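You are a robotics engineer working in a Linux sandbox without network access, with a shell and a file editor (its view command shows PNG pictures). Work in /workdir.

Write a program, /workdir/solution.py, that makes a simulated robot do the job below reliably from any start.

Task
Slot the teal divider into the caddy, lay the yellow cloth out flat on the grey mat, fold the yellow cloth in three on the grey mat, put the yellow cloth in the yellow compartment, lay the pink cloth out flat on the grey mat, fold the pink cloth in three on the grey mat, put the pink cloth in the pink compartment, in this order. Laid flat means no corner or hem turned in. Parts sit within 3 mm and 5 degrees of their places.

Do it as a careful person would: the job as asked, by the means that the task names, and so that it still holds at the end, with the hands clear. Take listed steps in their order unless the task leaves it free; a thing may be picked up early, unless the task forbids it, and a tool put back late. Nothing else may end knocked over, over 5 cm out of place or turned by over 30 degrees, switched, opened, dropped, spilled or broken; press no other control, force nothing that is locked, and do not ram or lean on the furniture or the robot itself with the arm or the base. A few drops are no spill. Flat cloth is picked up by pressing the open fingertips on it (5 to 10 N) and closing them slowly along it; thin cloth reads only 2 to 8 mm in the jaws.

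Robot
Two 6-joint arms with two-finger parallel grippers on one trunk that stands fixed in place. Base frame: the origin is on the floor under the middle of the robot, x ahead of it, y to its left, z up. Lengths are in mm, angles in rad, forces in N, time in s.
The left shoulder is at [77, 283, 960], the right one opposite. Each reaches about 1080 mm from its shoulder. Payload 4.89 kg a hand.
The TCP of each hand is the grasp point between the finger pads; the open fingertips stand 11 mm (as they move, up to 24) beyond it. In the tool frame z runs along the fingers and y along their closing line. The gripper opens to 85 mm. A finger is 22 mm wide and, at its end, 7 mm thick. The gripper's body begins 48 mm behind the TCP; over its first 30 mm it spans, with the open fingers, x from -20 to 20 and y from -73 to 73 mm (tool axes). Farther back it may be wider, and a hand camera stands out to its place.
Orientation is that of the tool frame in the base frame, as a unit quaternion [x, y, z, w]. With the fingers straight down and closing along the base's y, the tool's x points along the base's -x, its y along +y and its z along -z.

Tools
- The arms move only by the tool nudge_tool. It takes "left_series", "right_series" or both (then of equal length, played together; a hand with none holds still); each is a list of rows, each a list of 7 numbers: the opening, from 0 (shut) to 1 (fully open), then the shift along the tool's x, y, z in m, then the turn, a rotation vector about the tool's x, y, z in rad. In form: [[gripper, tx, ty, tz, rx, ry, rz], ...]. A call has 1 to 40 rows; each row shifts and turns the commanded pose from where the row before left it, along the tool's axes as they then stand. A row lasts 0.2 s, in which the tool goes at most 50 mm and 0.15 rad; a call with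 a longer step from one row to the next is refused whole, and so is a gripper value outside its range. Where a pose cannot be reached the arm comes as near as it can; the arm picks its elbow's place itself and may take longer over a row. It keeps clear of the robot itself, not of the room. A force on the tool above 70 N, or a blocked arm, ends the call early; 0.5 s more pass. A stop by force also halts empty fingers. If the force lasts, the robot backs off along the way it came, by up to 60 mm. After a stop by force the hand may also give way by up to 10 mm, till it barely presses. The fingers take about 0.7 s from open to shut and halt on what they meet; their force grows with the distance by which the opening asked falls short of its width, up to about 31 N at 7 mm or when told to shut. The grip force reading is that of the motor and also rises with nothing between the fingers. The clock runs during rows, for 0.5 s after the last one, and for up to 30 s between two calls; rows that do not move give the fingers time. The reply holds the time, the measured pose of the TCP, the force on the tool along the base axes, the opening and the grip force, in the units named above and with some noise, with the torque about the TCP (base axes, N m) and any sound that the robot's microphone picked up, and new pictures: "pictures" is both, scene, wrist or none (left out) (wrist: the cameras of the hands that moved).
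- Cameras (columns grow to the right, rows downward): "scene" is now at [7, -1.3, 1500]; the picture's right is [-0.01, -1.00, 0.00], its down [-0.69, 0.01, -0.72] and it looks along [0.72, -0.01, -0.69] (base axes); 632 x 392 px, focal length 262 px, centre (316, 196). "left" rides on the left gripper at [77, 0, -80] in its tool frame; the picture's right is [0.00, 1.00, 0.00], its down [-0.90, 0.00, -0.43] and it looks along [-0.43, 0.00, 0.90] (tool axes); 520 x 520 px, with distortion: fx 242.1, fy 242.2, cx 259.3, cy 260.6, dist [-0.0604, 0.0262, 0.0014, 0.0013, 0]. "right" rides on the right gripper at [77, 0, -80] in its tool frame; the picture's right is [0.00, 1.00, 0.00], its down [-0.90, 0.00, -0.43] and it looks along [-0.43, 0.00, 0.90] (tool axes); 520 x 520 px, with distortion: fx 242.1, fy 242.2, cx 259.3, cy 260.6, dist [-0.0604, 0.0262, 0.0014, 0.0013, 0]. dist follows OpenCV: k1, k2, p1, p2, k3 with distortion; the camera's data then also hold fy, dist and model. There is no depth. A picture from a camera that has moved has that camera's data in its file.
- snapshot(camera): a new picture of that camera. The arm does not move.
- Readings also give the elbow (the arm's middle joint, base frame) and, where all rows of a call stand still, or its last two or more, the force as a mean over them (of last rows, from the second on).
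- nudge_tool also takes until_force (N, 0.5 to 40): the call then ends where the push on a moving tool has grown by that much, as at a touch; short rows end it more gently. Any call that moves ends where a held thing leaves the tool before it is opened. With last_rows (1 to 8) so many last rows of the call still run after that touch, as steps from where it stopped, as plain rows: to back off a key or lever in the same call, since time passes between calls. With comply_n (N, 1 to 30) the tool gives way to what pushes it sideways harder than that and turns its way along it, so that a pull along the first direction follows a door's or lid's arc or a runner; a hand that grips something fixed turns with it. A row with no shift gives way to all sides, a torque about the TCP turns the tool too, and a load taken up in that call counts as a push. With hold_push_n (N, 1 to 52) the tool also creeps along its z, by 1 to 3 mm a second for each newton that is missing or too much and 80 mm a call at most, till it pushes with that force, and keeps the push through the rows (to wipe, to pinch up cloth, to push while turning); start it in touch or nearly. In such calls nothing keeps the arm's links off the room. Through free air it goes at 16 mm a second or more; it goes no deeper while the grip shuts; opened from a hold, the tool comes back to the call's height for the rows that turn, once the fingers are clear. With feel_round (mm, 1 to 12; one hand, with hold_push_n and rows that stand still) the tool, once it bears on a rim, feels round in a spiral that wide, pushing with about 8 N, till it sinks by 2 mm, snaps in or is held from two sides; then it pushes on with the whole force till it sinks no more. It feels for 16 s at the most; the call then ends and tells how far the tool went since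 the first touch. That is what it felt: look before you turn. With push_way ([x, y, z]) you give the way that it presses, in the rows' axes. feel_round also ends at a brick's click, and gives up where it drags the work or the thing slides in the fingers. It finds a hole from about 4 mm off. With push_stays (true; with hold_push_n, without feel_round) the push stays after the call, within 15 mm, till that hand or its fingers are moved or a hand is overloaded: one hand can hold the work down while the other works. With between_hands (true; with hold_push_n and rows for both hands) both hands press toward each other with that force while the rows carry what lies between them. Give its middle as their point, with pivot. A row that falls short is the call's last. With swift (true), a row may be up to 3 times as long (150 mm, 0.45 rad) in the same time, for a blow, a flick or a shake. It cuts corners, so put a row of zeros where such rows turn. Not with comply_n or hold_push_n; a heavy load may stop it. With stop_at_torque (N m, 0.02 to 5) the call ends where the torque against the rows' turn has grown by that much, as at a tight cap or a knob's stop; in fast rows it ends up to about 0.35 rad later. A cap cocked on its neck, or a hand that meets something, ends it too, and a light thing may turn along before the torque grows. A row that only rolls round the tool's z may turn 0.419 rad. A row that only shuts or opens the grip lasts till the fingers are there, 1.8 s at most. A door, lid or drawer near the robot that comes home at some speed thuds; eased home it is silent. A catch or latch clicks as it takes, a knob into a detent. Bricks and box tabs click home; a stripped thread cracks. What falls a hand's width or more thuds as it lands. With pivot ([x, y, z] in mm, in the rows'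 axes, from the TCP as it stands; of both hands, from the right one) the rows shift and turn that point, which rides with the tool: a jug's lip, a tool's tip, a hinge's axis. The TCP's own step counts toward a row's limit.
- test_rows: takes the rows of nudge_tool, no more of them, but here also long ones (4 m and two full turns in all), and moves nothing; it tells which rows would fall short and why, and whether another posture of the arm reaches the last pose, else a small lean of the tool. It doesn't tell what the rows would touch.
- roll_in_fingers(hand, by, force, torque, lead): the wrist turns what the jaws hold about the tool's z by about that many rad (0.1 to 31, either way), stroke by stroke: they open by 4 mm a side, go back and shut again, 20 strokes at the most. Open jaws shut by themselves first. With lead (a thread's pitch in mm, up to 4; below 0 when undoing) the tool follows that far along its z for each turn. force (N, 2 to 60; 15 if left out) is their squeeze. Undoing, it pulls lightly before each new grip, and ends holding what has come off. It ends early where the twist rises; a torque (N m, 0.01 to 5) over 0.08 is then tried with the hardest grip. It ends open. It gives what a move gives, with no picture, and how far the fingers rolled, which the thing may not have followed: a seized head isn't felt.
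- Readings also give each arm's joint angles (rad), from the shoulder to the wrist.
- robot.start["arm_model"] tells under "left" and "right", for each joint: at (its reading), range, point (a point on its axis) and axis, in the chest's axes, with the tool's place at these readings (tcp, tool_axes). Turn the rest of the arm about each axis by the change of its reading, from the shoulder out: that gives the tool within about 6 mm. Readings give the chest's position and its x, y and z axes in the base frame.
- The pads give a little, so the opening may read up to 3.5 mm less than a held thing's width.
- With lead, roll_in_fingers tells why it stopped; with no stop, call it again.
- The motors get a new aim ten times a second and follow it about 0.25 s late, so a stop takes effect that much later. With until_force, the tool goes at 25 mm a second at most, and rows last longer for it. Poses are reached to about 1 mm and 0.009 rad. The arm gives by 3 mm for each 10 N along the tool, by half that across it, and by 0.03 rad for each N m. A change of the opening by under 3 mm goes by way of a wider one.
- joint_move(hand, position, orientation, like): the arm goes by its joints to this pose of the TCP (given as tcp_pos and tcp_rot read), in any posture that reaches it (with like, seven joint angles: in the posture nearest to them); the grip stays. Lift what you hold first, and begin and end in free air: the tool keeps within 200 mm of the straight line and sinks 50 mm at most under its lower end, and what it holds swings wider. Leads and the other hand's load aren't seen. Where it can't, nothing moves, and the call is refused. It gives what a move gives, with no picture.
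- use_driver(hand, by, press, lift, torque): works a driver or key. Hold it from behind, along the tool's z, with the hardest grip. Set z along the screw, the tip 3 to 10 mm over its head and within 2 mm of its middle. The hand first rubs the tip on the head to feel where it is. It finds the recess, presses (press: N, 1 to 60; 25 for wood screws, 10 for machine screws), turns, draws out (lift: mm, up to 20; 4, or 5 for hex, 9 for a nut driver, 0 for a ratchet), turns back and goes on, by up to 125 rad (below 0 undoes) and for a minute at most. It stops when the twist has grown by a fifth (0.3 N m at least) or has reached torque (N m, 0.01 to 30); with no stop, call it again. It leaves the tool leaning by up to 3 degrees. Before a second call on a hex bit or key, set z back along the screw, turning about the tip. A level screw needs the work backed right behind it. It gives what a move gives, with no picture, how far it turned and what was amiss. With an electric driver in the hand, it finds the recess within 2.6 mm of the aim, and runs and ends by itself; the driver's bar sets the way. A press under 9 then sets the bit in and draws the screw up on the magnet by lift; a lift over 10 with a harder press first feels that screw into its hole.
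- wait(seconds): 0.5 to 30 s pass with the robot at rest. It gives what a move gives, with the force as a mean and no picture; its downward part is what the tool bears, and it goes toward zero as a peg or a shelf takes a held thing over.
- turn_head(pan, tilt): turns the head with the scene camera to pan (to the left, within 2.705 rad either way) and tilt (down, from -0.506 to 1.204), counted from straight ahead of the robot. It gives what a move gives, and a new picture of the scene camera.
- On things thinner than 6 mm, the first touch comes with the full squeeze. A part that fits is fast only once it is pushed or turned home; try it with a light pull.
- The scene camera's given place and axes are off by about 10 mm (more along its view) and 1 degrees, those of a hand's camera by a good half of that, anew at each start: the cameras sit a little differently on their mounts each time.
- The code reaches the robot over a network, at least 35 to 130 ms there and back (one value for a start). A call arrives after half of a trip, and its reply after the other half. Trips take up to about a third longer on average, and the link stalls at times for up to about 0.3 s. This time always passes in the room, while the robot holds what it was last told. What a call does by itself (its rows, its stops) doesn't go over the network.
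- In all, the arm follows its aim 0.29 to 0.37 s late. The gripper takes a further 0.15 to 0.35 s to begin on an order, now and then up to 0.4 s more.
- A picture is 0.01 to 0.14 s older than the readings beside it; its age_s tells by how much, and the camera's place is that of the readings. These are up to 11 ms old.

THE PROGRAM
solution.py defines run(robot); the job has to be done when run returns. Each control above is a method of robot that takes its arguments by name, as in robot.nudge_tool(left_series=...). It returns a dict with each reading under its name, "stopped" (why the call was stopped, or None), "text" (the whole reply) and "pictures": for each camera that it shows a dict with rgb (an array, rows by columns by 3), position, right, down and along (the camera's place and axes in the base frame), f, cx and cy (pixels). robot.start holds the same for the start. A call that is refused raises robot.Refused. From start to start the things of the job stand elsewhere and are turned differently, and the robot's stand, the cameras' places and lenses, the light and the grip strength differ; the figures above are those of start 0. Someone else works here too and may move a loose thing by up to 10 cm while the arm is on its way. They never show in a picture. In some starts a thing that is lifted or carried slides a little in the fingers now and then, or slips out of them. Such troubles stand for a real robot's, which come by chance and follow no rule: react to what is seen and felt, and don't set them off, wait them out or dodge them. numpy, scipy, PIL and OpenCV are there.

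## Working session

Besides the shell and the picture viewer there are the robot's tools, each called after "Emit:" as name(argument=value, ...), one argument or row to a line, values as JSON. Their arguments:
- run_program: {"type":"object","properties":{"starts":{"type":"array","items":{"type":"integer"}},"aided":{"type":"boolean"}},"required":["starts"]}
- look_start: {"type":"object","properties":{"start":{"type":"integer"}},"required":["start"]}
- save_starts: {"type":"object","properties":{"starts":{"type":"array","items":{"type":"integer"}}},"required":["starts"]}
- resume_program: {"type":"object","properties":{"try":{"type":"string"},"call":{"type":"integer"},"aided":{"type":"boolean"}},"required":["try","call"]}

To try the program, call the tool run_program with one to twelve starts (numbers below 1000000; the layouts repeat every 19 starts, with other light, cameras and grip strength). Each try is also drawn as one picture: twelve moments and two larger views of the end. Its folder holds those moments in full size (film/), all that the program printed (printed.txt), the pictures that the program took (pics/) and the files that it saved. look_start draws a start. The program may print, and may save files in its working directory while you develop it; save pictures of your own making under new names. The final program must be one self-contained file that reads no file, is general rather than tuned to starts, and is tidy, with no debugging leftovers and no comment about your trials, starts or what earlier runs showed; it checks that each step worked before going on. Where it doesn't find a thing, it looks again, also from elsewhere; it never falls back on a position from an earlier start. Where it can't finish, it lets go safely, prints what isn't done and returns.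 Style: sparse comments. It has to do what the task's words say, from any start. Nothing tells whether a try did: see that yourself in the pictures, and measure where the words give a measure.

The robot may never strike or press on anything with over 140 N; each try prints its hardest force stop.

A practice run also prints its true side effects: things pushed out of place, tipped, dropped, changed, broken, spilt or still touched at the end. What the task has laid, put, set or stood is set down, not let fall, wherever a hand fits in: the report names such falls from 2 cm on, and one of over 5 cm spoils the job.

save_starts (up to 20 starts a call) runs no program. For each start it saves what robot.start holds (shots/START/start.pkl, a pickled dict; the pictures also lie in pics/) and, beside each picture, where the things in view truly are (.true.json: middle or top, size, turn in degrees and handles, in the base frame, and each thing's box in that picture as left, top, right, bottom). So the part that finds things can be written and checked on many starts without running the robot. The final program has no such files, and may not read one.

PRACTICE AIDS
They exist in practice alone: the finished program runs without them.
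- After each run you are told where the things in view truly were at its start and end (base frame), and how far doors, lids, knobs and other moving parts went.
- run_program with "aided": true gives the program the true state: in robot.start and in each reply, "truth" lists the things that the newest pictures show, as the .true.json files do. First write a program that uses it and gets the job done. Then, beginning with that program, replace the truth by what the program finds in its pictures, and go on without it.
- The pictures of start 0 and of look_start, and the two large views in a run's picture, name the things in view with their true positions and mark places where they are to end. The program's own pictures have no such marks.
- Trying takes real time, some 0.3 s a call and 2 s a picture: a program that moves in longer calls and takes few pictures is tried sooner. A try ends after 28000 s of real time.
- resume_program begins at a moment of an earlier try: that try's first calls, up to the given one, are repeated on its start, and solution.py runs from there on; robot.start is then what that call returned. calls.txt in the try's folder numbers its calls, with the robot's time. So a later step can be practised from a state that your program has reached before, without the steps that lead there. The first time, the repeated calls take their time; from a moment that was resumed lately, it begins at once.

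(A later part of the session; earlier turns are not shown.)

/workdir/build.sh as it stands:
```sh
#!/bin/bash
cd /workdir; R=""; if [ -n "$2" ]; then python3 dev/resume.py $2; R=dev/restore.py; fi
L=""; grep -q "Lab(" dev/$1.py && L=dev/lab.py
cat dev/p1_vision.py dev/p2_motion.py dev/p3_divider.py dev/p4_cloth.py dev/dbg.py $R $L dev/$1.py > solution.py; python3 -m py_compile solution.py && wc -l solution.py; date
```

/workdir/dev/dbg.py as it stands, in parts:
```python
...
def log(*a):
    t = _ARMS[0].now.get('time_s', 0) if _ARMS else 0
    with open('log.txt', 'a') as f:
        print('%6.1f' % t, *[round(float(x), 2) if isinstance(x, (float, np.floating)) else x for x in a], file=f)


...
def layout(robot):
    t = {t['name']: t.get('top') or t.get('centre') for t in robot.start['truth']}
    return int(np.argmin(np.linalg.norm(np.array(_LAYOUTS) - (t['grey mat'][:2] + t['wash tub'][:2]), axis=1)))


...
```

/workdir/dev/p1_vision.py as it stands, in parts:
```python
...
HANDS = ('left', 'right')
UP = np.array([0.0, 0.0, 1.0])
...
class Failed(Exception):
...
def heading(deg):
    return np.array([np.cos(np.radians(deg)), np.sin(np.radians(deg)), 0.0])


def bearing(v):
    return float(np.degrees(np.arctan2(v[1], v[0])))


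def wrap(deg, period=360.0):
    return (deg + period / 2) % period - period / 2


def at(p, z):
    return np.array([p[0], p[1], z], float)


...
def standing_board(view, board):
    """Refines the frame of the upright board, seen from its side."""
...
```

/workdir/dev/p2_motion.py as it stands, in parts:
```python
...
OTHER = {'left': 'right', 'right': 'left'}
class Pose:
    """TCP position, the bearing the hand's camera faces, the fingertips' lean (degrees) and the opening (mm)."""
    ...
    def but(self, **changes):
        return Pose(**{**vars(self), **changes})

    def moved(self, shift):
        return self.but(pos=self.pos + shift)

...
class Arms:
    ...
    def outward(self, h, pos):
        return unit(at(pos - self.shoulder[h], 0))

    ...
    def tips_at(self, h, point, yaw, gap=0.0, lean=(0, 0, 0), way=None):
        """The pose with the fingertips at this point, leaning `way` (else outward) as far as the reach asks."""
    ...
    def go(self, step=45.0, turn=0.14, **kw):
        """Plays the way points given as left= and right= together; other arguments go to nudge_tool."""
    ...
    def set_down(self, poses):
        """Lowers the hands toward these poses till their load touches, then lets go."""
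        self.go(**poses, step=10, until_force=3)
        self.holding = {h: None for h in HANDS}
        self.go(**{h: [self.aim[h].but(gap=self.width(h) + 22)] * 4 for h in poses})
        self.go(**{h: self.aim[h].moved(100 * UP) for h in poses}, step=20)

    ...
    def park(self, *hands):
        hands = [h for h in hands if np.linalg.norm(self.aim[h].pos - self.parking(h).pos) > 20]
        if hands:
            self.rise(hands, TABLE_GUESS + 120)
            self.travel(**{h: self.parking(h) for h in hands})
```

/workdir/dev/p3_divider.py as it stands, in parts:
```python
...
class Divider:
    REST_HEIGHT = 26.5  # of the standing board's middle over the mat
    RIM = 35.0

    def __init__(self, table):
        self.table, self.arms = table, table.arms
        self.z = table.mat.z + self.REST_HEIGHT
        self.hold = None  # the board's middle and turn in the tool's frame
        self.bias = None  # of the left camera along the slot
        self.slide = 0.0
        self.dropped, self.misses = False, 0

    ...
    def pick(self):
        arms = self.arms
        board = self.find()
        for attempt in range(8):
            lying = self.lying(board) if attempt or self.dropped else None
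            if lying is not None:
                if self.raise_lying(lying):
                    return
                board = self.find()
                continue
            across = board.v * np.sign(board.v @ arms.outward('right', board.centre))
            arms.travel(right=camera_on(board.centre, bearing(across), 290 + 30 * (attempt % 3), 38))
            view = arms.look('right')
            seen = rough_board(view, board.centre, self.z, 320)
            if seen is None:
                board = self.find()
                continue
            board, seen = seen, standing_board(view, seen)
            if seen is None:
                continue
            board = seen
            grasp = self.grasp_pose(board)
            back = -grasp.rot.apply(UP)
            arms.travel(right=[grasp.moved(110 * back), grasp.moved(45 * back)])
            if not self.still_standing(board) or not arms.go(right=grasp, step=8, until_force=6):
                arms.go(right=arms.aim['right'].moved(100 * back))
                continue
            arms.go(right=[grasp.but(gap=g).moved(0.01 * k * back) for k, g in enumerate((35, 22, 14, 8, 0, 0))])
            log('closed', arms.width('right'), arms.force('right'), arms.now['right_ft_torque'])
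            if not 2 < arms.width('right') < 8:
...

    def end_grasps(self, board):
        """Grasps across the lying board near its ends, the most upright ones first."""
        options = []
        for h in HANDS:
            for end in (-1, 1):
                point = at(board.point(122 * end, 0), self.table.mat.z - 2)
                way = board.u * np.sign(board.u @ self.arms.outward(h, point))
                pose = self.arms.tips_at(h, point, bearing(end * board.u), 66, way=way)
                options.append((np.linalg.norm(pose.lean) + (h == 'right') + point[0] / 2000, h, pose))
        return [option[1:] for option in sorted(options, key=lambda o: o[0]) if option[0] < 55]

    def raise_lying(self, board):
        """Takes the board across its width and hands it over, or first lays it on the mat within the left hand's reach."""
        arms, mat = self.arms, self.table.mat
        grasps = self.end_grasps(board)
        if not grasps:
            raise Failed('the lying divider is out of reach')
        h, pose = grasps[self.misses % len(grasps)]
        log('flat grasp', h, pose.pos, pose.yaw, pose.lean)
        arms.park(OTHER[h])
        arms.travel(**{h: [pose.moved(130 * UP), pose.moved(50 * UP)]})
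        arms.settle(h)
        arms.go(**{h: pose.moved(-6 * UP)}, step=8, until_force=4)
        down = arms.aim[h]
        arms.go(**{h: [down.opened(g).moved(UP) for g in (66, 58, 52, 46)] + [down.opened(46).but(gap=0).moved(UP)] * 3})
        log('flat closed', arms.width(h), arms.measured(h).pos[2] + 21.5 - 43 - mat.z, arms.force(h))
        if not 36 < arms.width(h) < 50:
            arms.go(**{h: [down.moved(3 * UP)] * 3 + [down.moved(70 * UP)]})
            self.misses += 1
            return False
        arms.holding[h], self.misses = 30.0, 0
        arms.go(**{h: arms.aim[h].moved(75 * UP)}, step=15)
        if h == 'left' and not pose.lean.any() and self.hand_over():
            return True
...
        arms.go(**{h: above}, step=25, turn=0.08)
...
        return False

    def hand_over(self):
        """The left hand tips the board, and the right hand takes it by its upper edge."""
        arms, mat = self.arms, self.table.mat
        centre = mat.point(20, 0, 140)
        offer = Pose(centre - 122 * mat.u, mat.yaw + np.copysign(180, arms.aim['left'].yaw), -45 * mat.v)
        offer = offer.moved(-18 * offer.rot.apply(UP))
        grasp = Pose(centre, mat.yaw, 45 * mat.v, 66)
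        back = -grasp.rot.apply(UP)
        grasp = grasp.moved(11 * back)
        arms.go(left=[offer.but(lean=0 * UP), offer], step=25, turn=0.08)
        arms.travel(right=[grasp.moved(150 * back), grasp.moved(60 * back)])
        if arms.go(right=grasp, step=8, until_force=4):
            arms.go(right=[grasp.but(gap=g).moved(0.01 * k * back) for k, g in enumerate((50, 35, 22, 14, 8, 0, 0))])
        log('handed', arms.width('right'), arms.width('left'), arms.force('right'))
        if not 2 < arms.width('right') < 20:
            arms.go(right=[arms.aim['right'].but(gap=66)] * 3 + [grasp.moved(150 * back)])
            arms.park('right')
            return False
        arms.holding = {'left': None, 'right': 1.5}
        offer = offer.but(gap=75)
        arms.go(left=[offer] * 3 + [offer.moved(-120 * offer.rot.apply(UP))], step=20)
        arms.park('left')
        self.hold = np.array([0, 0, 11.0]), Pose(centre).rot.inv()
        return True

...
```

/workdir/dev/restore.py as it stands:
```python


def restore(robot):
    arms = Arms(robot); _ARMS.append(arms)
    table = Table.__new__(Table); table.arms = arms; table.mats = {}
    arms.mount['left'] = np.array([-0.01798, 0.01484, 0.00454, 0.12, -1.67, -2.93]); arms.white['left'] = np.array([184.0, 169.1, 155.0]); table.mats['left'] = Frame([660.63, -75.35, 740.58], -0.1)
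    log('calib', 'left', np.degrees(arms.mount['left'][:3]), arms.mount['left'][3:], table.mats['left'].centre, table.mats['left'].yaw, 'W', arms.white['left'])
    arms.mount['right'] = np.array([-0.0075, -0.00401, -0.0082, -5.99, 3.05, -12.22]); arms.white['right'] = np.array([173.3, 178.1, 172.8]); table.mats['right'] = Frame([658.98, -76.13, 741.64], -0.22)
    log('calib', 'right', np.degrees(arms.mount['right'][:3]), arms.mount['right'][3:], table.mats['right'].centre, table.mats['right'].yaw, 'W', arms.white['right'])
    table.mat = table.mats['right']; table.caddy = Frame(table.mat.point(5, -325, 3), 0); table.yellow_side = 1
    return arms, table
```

View /workdir/v/a.png

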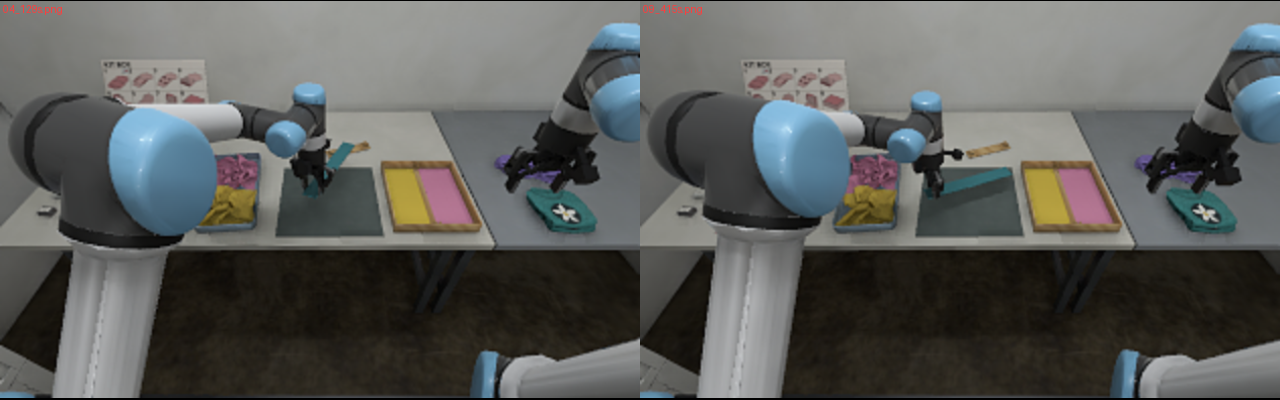

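```bash
cd /workdir && python3 - <<'E'
p='/workdir/dev/p3_divider.py'; s=open(p).read()
def rep(a,b,n=1):
    global s
    assert s.count(a)==n,(a,s.count(a)); s=s.replace(a,b)
a=s.index('    def end_grasps'); b=s.index('        arms.park(OTHER[h])')
s=s[:a]+'''    def flat_grasps(self, board):
        """Grasps across the lying board, the best first: (hand, pose, whether it suits a handover)."""
        options = []
        for h in HANDS:
            for u in (-self.END, -60, 0, 60, self.END):
                at_end = h == 'left' and abs(u) == self.END
                yaw = bearing(-u * board.u) if at_end else wrap(board.yaw, 180)
                point = at(board.point(u, 0), self.table.mat.z - 2)
                way = board.u * np.sign(board.u @ self.arms.outward(h, point))
                pose = self.arms.tips_at(h, point, yaw, 66, way=way)
                lean = np.linalg.norm(pose.lean)
                if lean < 55 and abs(yaw) < 150:
                    options.append((lean + abs(yaw) / 60 - abs(u) / 60 - 5 * at_end, h, pose, at_end and lean == 0))
        return [option[1:] for option in sorted(options, key=lambda o: o[0])]

    def raise_lying(self, board):
        """Takes the board across its width and hands it over, or first lays it on the mat within the left hand's reach."""
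        arms, mat = self.arms, self.table.mat
        grasps = self.flat_grasps(board)
        if not grasps:
            raise Failed('the lying divider is out of reach')
        h, pose, direct = grasps[self.misses % len(grasps)]
        log('flat grasp', h, pose.pos, pose.yaw, pose.lean)
'''+s[b:]
rep('''        if h == 'left' and not pose.lean.any() and self.hand_over():
            return True
        above = arms.aim[h].but(pos=mat.centre + 122 * heading(pose.yaw) + 100 * UP, yaw=pose.yaw, lean=pose.lean)
        arms.go(**{h: above}, step=25, turn=0.08)
        arms.set_down({h: above.moved(-95 * UP)})
''','''        if direct and self.hand_over():
            return True
        on_mat = pose.moved(at(mat.centre - board.centre, 0))
        arms.go(**{h: on_mat.moved(80 * UP)}, step=25, turn=0.08)
        arms.set_down({h: on_mat.moved(-8 * UP)})
''')
rep('''Pose(centre - 122 * mat.u, mat.yaw + np.copysign(180, arms.aim['left'].yaw), -45 * mat.v)''','''Pose(centre - self.END * mat.u, mat.yaw, -45 * mat.v)''')
rep('''        arms.go(left=[offer.but(lean=0 * UP), offer], step=25, turn=0.08)
''','''        if not arms.go(left=[offer.but(lean=0 * UP), offer], step=25, turn=0.08):
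            return False
''')
rep('''    RIM = 35.0
''','''    RIM = 35.0  # of the caddy over its floor
    END = 122  # from the board's middle to a grasp at its end
''')
rep('''        for attempt in range(8):
''','''        for attempt in range(12):
''')
rep('''            board, seen = seen, standing_board(view, seen)
            if seen is None:
                continue
            board = seen
''','''            exact = standing_board(view, seen)
            board = exact or seen
            if exact is None and attempt < 2:
                continue
''')
open(p,'w').write(s)
p='/workdir/dev/dbg.py'; s=open(p).read()
rep("""    return int(np.argmin(np.linalg.norm(np.array(_LAYOUTS) - (t['grey mat'][:2] + t['wash tub'][:2]), axis=1)))""",
"""    c = (np.array(t['yellow cloth'][:2]) + t['pink cloth'][:2]) / 2
    return int(np.argmin(np.linalg.norm(np.array(_LAYOUTS) - (t['grey mat'][:2] + list(c)), axis=1)))""")
open(p,'w').write(s)
E
./build.sh e20
```

```text
1632 solution.py
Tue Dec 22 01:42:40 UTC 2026
```

Emit:
run_program(
  starts=[76,93,89,90,83],
  aided=true,
)

```text
start 76: the program ran to its end; ended at 191 s after 97 calls; force stops 0; side effects: none; picture: runs/030_start76/film.png
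truly, at the start (base frame, mm): caddy divider middle [1021.0, -112.0, 768.0], turned -69.0 degrees; yellow cloth middle [703.0, 300.0, 756.0]; grey mat top [760.0, -25.0, 742.0], turned -90.0 degrees; yellow compartment top [765.0, -285.0, 745.0], turned -90.0 degrees; pink cloth middle [877.0, 318.0, 757.0]; pink compartment top [765.0, -415.0, 745.0], turned -90.0 degrees; cloth caddy middle [765.0, -350.0, 760.0], turned -90.0 degrees; tin middle [715.0, 470.0, 749.0], turned -78.0 degrees; wash tub middle [792.0, 311.0, 757.0], turned -85.0 degrees; pink box right front ear middle [689.0, 568.0, 741.0], turned to -0.0 degrees (shut 90.0, open 0.0); ring cutter middle [815.0, 470.0, 750.0], turned -90.0 degrees
truly, at the end (base frame, mm): 
truly, parts that move: pink box right front ear turns from 90 (shut) to 0 (open) degrees: -0 at the start, -0 to -0 on the way, -0 at the end; pink box inner wall turns from 90 (shut) to 0 (open) degrees: -0 at the start, -0 to -0 on the way, -0 at the end; pink box wall top turns from 90 (shut) to 0 (open) degrees: -0 at the start, -0 to -0 on the way, -0 at the end; pink box front wall turns from 90 (shut) to 0 (open) degrees: -0 at the start, -0 to -0 on the way, -0 at the end

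start 93: the program ran to its end; ended at 277 s after 147 calls; force stops 0; side effects: none; picture: runs/030_start93/film.png
truly, at the start (base frame, mm): caddy divider middle [1010.0, -75.0, 768.0], turned -112.0 degrees; yellow cloth middle [702.0, 311.0, 756.0]; grey mat top [760.0, 25.0, 742.0], turned -90.0 degrees; yellow compartment top [765.0, -235.0, 745.0], turned -90.0 degrees; pink cloth middle [876.0, 313.0, 757.0]; pink compartment top [765.0, -365.0, 745.0], turned -90.0 degrees; cloth caddy middle [765.0, -300.0, 760.0], turned -90.0 degrees; wash tub middle [791.0, 314.0, 757.0], turned -90.0 degrees; tin middle [715.0, 520.0, 749.0], turned -78.0 degrees
truly, at the end (base frame, mm): caddy divider middle [768.0, -300.0, 767.0], turned 180.0 degrees; yellow cloth middle [702.0, 311.0, 756.0]; grey mat top [760.0, 25.0, 742.0], turned -90.0 degrees; yellow compartment top [769.0, -235.0, 745.0], turned -90.0 degrees; pink cloth middle [876.0, 313.0, 757.0]; pink compartment top [769.0, -365.0, 745.0], turned -90.0 degrees; tin middle [715.0, 520.0, 749.0], turned -78.0 degrees; pink box right front ear middle [689.0, 618.0, 741.0], turned to -0.0 degrees (shut 90.0, open 0.0); cloth caddy middle [769.0, -300.0, 760.0], turned -90.0 degrees; folded teal t-shirt middle [696.0, -706.0, 770.0], turned -89.0 degrees; pink box inner wall middle [633.0, 730.0, 741.0], turned to -0.0 degrees (shut 90.0, open 0.0); wash tub middle [791.0, 314.0, 757.0], turned -90.0 degrees
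truly, parts that move: pink box right front ear turns from 90 (shut) to 0 (open) degrees: -0 at the start, -0 to -0 on the way, -0 at the end; pink box inner wall turns from 90 (shut) to 0 (open) degrees: -0 at the start, -0 to -0 on the way, -0 at the end

start 89: the program ran to its end; ended at 144 s after 86 calls; force stops 0; side effects: none; picture: runs/030_start89/film.png
truly, at the start (base frame, mm): caddy divider middle [880.0, -11.0, 768.0], turned -95.0 degrees; yellow cloth middle [648.0, 277.0, 756.0]; grey mat top [660.0, -25.0, 742.0], turned -90.0 degrees; yellow compartment top [665.0, -285.0, 745.0], turned -90.0 degrees; pink cloth middle [818.0, 314.0, 757.0]; pink compartment top [665.0, -415.0, 745.0], turned -90.0 degrees; wash tub middle [734.0, 298.0, 757.0], turned -79.0 degrees; ring cutter middle [715.0, 470.0, 750.0], turned -90.0 degrees; tin middle [615.0, 470.0, 749.0], turned -78.0 degrees; cloth caddy middle [665.0, -350.0, 760.0], turned -90.0 degrees; pink box right side middle [691.0, 568.0, 741.0], turned to 0.0 degrees (shut 90.0, open 0.0); pink box right front ear middle [589.0, 568.0, 741.0], turned to -0.0 degrees (shut 90.0, open 0.0); pink box right back ear middle [793.0, 568.0, 741.0], turned to 0.0 degrees (shut 90.0, open 0.0); pink box right lid wing middle [893.0, 579.0, 741.0], turned to 0.0 degrees (shut 90.0, open 0.0); pink box middle [691.0, 680.0, 741.0], turned -90.0 degrees; pink box front wall middle [590.0, 680.0, 741.0], turned to -0.0 degrees (shut 90.0, open 0.0)
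truly, at the end (base frame, mm): caddy divider middle [667.0, -350.0, 767.0], turned 0.0 degrees; yellow cloth middle [648.0, 277.0, 756.0]; grey mat top [660.0, -25.0, 742.0], turned -90.0 degrees; yellow compartment top [667.0, -285.0, 745.0], turned -90.0 degrees; pink cloth middle [818.0, 314.0, 757.0]; pink compartment top [667.0, -415.0, 745.0], turned -90.0 degrees; tin middle [615.0, 470.0, 749.0], turned -78.0 degrees; pink box right front ear middle [589.0, 568.0, 741.0], turned to -0.0 degrees (shut 90.0, open 0.0); cloth caddy middle [667.0, -350.0, 760.0], turned -90.0 degrees; ring cutter middle [715.0, 470.0, 750.0], turned -90.0 degrees; pink box inner wall middle [533.0, 680.0, 741.0], turned to -0.0 degrees (shut 90.0, open 0.0); pink box right side middle [691.0, 568.0, 741.0], turned to 0.0 degrees (shut 90.0, open 0.0); pink box wall top middle [561.0, 680.0, 741.0], turned to -0.0 degrees (shut 90.0, open 0.0); pink box front wall middle [590.0, 680.0, 741.0], turned to -0.0 degrees (shut 90.0, open 0.0); wash tub middle [734.0, 298.0, 757.0], turned -79.0 degrees; folded teal t-shirt middle [596.0, -756.0, 770.0], turned -89.0 degrees
truly, parts that move: pink box right side turns from 90 (shut) to 0 (open) degrees: 0 at the start, 0 to 0 on the way, 0 at the end; pink box right front ear turns from 90 (shut) to 0 (open) degrees: -0 at the start, -0 to -0 on the way, -0 at the end; pink box right back ear turns from 90 (shut) to 0 (open) degrees: 0 at the start, 0 to 0 on the way, 0 at the end; pink box right lid wing turns from 90 (shut) to 0 (open) degrees: 0 at the start, 0 to 0 on the way, 0 at the end; pink box front wall turns from 90 (shut) to 0 (open) degrees: -0 at the start, -0 to -0 on the way, -0 at the end; pink box inner wall turns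 from 90 (shut) to 0 (open) degrees: -0 at the start, -0 to -0 on the way, -0 at the end; pink box wall top turns from 90 (shut) to 0 (open) degrees: -0 at the start, -0 to -0 on the way, -0 at the end

start 90: the program ran to its end; ended at 237 s after 142 calls; force stops 0; side effects: none; picture: runs/030_start90/film.png
truly, at the start (base frame, mm): caddy divider middle [961.0, -185.0, 768.0], turned -109.0 degrees; yellow cloth middle [633.0, 209.0, 756.0]; grey mat top [710.0, -75.0, 742.0], turned -90.0 degrees; yellow compartment top [715.0, -335.0, 745.0], turned -90.0 degrees; pink cloth middle [807.0, 207.0, 757.0]; pink compartment top [715.0, -465.0, 745.0], turned -90.0 degrees; cloth caddy middle [715.0, -400.0, 760.0], turned -90.0 degrees; wash tub middle [722.0, 210.0, 757.0], turned -91.0 degrees; tin middle [665.0, 420.0, 749.0], turned -78.0 degrees; ring cutter middle [765.0, 420.0, 750.0], turned -90.0 degrees; pink box right front ear middle [639.0, 518.0, 741.0], turned to -0.0 degrees (shut 90.0, open 0.0); pink box right side middle [741.0, 518.0, 741.0], turned to 0.0 degrees (shut 90.0, open 0.0); divider rest middle [961.0, -185.0, 749.0], turned -109.0 degrees
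truly, at the end (base frame, mm): caddy divider middle [718.0, -401.0, 767.0], turned 0.0 degrees; yellow cloth middle [633.0, 209.0, 756.0]; grey mat top [710.0, -75.0, 742.0], turned -90.0 degrees; yellow compartment top [718.0, -335.0, 745.0], turned -90.0 degrees; pink cloth middle [807.0, 207.0, 757.0]; pink compartment top [718.0, -465.0, 745.0], turned -90.0 degrees; tin middle [665.0, 420.0, 749.0], turned -78.0 degrees; pink box right front ear middle [639.0, 518.0, 741.0], turned to -0.0 degrees (shut 90.0, open 0.0); pink box inner wall middle [583.0, 630.0, 741.0], turned to -0.0 degrees (shut 90.0, open 0.0); cloth caddy middle [718.0, -400.0, 760.0], turned -90.0 degrees; pink box wall top middle [611.0, 630.0, 741.0], turned to -0.0 degrees (shut 90.0, open 0.0); pink box front wall middle [640.0, 630.0, 741.0], turned to -0.0 degrees (shut 90.0, open 0.0); pink box right side middle [741.0, 518.0, 741.0], turned to 0.0 degrees (shut 90.0, open 0.0); ring cutter middle [765.0, 420.0, 750.0], turned -90.0 degrees; pink box middle [741.0, 630.0, 741.0], turned -90.0 degrees
truly, parts that move: pink box right front ear turns from 90 (shut) to 0 (open) degrees: -0 at the start, -0 to -0 on the way, -0 at the end; pink box right side turns from 90 (shut) to 0 (open) degrees: 0 at the start, 0 to 0 on the way, 0 at the end; pink box inner wall turns from 90 (shut) to 0 (open) degrees: -0 at the start, -0 to -0 on the way, -0 at the end; pink box wall top turns from 90 (shut) to 0 (open) degrees: -0 at the start, -0 to -0 on the way, -0 at the end; pink box front wall turns from 90 (shut) to 0 (open) degrees: -0 at the start, -0 to -0 on the way, -0 at the end

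start 83: the program ran to its end; ended at 139 s after 78 calls; force stops 0; side effects: none; picture: runs/030_start83/film.png
truly, at the start (base frame, mm): caddy divider middle [950.0, -119.0, 768.0], turned -103.0 degrees; yellow cloth middle [742.0, 307.0, 756.0]; grey mat top [710.0, -25.0, 742.0], turned -90.0 degrees; yellow compartment top [715.0, -285.0, 745.0], turned -90.0 degrees; pink cloth middle [907.0, 250.0, 757.0]; pink compartment top [715.0, -415.0, 745.0], turned -90.0 degrees; cloth caddy middle [715.0, -350.0, 760.0], turned -90.0 degrees
truly, at the end (base frame, mm): caddy divider middle [718.0, -349.0, 767.0], turned 0.0 degrees; yellow cloth middle [742.0, 307.0, 756.0]; grey mat top [710.0, -25.0, 742.0], turned -90.0 degrees; yellow compartment top [718.0, -284.0, 745.0], turned -90.0 degrees; pink cloth middle [907.0, 250.0, 757.0]; pink compartment top [718.0, -414.0, 745.0], turned -90.0 degrees; tin middle [665.0, 470.0, 749.0], turned -78.0 degrees; pink box right front ear middle [639.0, 568.0, 741.0], turned to -0.0 degrees (shut 90.0, open 0.0); cloth caddy middle [718.0, -349.0, 760.0], turned -90.0 degrees; pink box inner wall middle [583.0, 680.0, 741.0], turned to -0.0 degrees (shut 90.0, open 0.0); pink box wall top middle [611.0, 680.0, 741.0], turned to -0.0 degrees (shut 90.0, open 0.0); ring cutter middle [765.0, 470.0, 750.0], turned -90.0 degrees; pink box front wall middle [640.0, 680.0, 741.0], turned to -0.0 degrees (shut 90.0, open 0.0); pink box right side middle [741.0, 568.0, 741.0], turned to 0.0 degrees (shut 90.0, open 0.0)
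truly, parts that move: pink box right front ear turns from 90 (shut) to 0 (open) degrees: -0 at the start, -0 to -0 on the way, -0 at the end; pink box inner wall turns from 90 (shut) to 0 (open) degrees: -0 at the start, -0 to -0 on the way, -0 at the end; pink box wall top turns from 90 (shut) to 0 (open) degrees: -0 at the start, -0 to -0 on the way, -0 at the end; pink box front wall turns from 90 (shut) to 0 (open) degrees: -0 at the start, -0 to -0 on the way, -0 at the end; pink box right side turns from 90 (shut) to 0 (open) degrees: 0 at the start, 0 to 0 on the way, 0 at the end
```

```bash
cd /workdir && for s in 76 93 89 90 83; do echo "=== $s"; grep "VARIANT\|flat \|handed\|LOST\|FAILED\|seated T\| closed" runs/030_start$s/log.txt | cut -c1-110 | head -24; cat runs/030_start$s/printed.txt | head -3; done; tail -4 runs/030_start76/log.txt | cut -c1-200; tail -3 runs/030_start76/calls.txt
```

```text
=== 76
  63.2 closed 4.8 [ 0.03 -0.12  0.42] [-0.01, 0.0, 0.04]
  65.5 VARIANT 0 near
  78.5 flat grasp left [954.58  10.3  752.31] -68.46 [ 10.28 -26.04   0.  ]
  92.5 flat closed 45.3 6.14 [-0.24  0.02  0.01]
 112.5 flat grasp left [717.09  84.61 754.26] -69.08 [0. 0. 0.]
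 125.9 flat closed 44.9 3.04 [-0.06  0.18  0.17]
 143.3 handed 4.7 44.9 [ 0.15 -0.22 -0.08]
 186.5 seated True
=== 93
  64.7 closed 5.0 [0.2  0.03 0.08] [0.01, 0.01, -0.02]
  67.1 VARIANT 17 near
  80.3 flat grasp right [ 948.15 -218.75  755.03] 83.66 [0. 0. 0.]
  88.5 flat closed 0.2 42.67 [-0.03 -0.24 -0.32]
  99.2 flat grasp right [ 954.44 -160.71  754.54] 83.66 [ 1.55 13.91  0.  ]
 109.2 flat closed 13.1 24.87 [ 3.08  0.57 10.4 ]
 129.6 flat grasp right [ 950.54 -105.3   753.59] 88.24 [ 0.74 23.99  0.  ]
 139.4 flat closed 11.2 20.97 [22.06  3.48 14.76]
 158.9 flat grasp left [947.36  36.23 749.93] -90.0 [  0. -46.   0.]
 173.8 flat closed 45.1 3.47 [ 0.22 -0.17  0.01]
 193.5 flat grasp left [ 761.34 -100.29  755.03] 89.74 [0. 0. 0.]
 208.0 flat closed 45.0 2.97 [0.03 0.06 0.06]
 228.9 handed 4.8 45.0 [0.03 0.11 0.13]
 273.5 seated True
=== 89
  64.7 closed 5.1 [ 0.05 -0.07 -0.07] [-0.01, -0.01, 0.04]
  67.3 VARIANT 13 mid
  98.2 closed 4.7 [-0.09  0.07 -0.08] [0.0, 0.03, 0.0]
 139.9 seated True
=== 90
  62.4 closed 4.9 [-0.17 -0.01  0.08] [-0.01, -0.04, 0.01]
  64.9 VARIANT 14 mid
 128.9 flat grasp right [ 804.7  -136.29  753.97] -70.86 [0. 0. 0.]
 138.7 flat closed 46.1 3.93 [-0.1   0.13  0.05]
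 158.2 flat grasp left [666.7   48.7  753.97] -72.96 [0. 0. 0.]
 170.8 flat closed 45.2 3.83 [-0.21 -0.06  0.14]
 187.8 handed 4.7 45.2 [ 0.19 -0.41 -0.1 ]
 232.7 seated True
=== 83
  64.5 closed 4.5 [ 0.01 -0.05  0.11] [0.03, -0.01, 0.01]
  67.0 VARIANT 7 near
  91.7 closed 4.9 [0.03 0.23 0.14] [0.0, 0.01, -0.02]
 135.1 seated True
 182.8 down [2.02 0.38 0.05] [-2.34 -0.29 10.56] [-0.03, 0.13, -0.04]
 183.7 seated? [47.12 44.86]
 186.5 seated? [47.02 44.97]
 186.5 seated True
95 186.5 s nudge_tool
96 186.6 s snapshot
97 190.6 s nudge_tool
```

View /workdir/runs/030_start76/film.png

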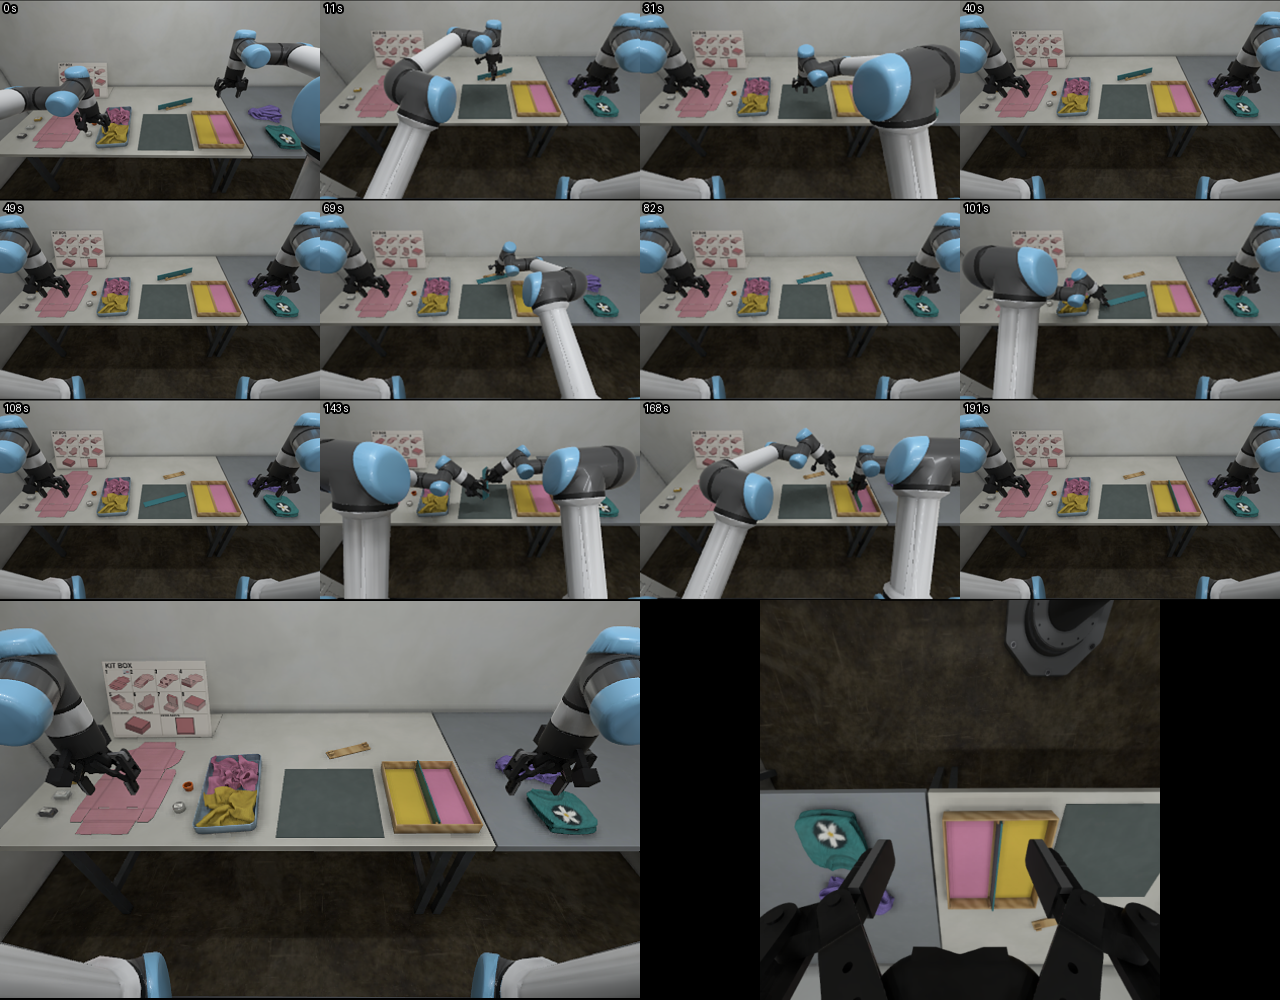

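```bash
cd /workdir; ls; ls dev; cat build.sh; wc -l dev/p*.py dev/dbg.py; cat dev/dbg.py
```

```text
__pycache__
build.sh
dev
pics
runs
shots
solution.py
start0
v
base.py
cam.py
caps.py
crop.py
dbg.py
e1.py
e10.py
e11.py
e12.py
e13.py
e14.py
e15.py
e16.py
e17.py
e18.py
e19.py
e2.py
e20.py
e3.py
e4.py
e5.py
e6.py
e7.py
e8.py
e9.py
kinds.py
lab.py
lg.sh
mock.py
mont.py
off.py
old_p4.py
p1_vision.py
p2_motion.py
p3_021.py
p3_023.py
p3_divider.py
p4_020.py
p4_021.py
p4_023.py
p4_cloth.py
resheet.py
restore.py
resume.py
sheets.py
sum.py
t2.py
t3.py
t4.py
t_board.py
t_col.py
t_flat.py
t_in.py
tops.py
#!/bin/bash
cd /workdir; R=""; if [ -n "$2" ]; then python3 dev/resume.py $2; R=dev/restore.py; fi
L=""; grep -q "Lab(" dev/$1.py && L=dev/lab.py
cat dev/p1_vision.py dev/p2_motion.py dev/p3_divider.py dev/p4_cloth.py dev/dbg.py $R $L dev/$1.py > solution.py; python3 -m py_compile solution.py && wc -l solution.py; date
   393 dev/p1_vision.py
   201 dev/p2_motion.py
   290 dev/p3_021.py
   313 dev/p3_023.py
   410 dev/p3_divider.py
   317 dev/p4_020.py
   419 dev/p4_021.py
   448 dev/p4_023.py
   514 dev/p4_cloth.py
    88 dev/dbg.py
  3393 total

np.set_printoptions(precision=2, suppress=True, linewidth=220)
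_LOG = []
_ARMS = []


def log(*a):
    t = _ARMS[0].now.get('time_s', 0) if _ARMS else 0
    with open('log.txt', 'a') as f:
        print('%6.1f' % t, *[round(float(x), 2) if isinstance(x, (float, np.floating)) else x for x in a], file=f)


def truth(arms, name):
    t = [t for t in arms.robot.snapshot(camera='scene').get('truth', []) if name + ' cloth' == t['name']]
    if t:
        c = np.array(t[0].get('corners', np.zeros((4, 3))))
        log('truth', t[0]['centre'], c.astype(int).tolist(), 'top', t[0].get('top_z'), 'sides', np.linalg.norm(c - np.roll(c, 1, 0), axis=1).round())


def oblique(arms, mat, yaw=90):
    arms.rise(HANDS, mat.z + 110)
    arms.travel(left=Pose(mat.point(0, 330, 260)), right=camera_on(mat.point(0, 0, 0), yaw, 330, 58))
    arms.look('right')

_LAYOUTS = [(760,-25,792,311),(660,-75,685,230),(760,-125,798,194),(710,25,797,307),(610,-75,644,258),(660,25,696,342),(660,-25,748,296),(710,-25,827,280),(610,-75,726,243),(710,-25,750,277),(660,25,762,319),(660,25,703,317),(710,75,774,375),(660,-25,734,298),(710,-75,722,210),(660,75,688,382),(610,-75,704,250),(760,25,791,314),(660,-75,779,207)]


def layout(robot):
    t = {t['name']: t.get('top') or t.get('centre') for t in robot.start['truth']}
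    c = (np.array(t['yellow cloth'][:2]) + t['pink cloth'][:2]) / 2
    return int(np.argmin(np.linalg.norm(np.array(_LAYOUTS) - (t['grey mat'][:2] + list(c)), axis=1)))


def thing(reply, name):
    return [t for t in reply['truth'] if t['name'] == name][0]


_N = [0]


def picture(plan, tag):
    _N[0] += 1
    cv2.imwrite('top%02d_%s.png' % (_N[0], tag), np.clip(plan.rgb * 215, 0, 255).astype(np.uint8).transpose(1, 0, 2)[::-1, ::-1, ::-1])


def show(cloth, sheet):
    picture(sheet.plan, cloth.name)
    k = [(e, s) for e in (-1, 1) for s in (-1, 1)]
    log('SHEET', _N[0], cloth.mat.local(sheet.frame.centre).round(), round(sheet.frame.yaw), 'size', sheet.size.round(), 'side', round(np.sqrt(sheet.area)),
        'ang', [round(sheet.corner_angle(*c)) for c in CORNERS], 'sides', sheet.sides().round(),
        'top', [(t.get('top_z', 0) - 743, [round(np.linalg.norm(np.array(t['corners'])[:, :2] - sheet.corner(*c)[:2], axis=1).min()) for c in CORNERS])
                for t in getattr(cloth.arms, 'truth', []) if t['name'] == cloth.name + ' cloth' and len(t.get('corners', [])) == 4])


def _look(self, camera):
    reply = self.robot.snapshot(camera=camera)
    self.truth = reply.get('truth') or []
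    return View(reply['pictures'][camera], self.mount[camera], self.white[camera])


Arms.look = _look


def in_caddy(cloth):
    arms, goal = cloth.arms, cloth.compartment()
    arms.rise(HANDS, goal.z + 110)
    arms.travel(left=arms.parking('left'))
    arms.travel(right=camera_on(goal.centre, 0, 330, 5))
    picture(Plan(arms.look('right'), goal.centre, 260, goal.z + 5), 'caddy')
    log('CADDY', [(Frame(goal.centre, goal.yaw - 90).local(t['corners']).round().astype(int).tolist(), t['top_z'] - 743) for t in arms.truth if t['name'] == cloth.name + ' cloth'])


def curtain(view, a, b):
    _N[0] += 1
    u, z = np.meshgrid(np.arange(-260, 260.), np.arange(-260, 260.))
    rgb = view.sample((a + b) / 2 + u[..., None] * unit(b - a) - (z[..., None] + 80) * UP)
    cv2.imwrite('top%02d_curtain.png' % _N[0], np.clip(rgb * 215, 0, 255).astype(np.uint8)[..., ::-1])


def state(div):
    arms = div.arms
    aim, tool = arms.aim['right'], arms.measured('right')
    t = {t['name']: t for t in arms.robot.snapshot(camera='left').get('truth') or []}
    out = []
    for k, v in t.items():
        if 'divider' in k or 'caddy' in k:
            out.append((k[:12], div.table.caddy.local(v.get('centre') or v.get('top')).round(1).tolist(), round((v.get('centre') or v.get('top'))[2], 1), v.get('yaw')))
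    log('    lag', aim.pos - tool.pos, (aim.rot * tool.rot.inv()).as_rotvec() * 150, out)
```

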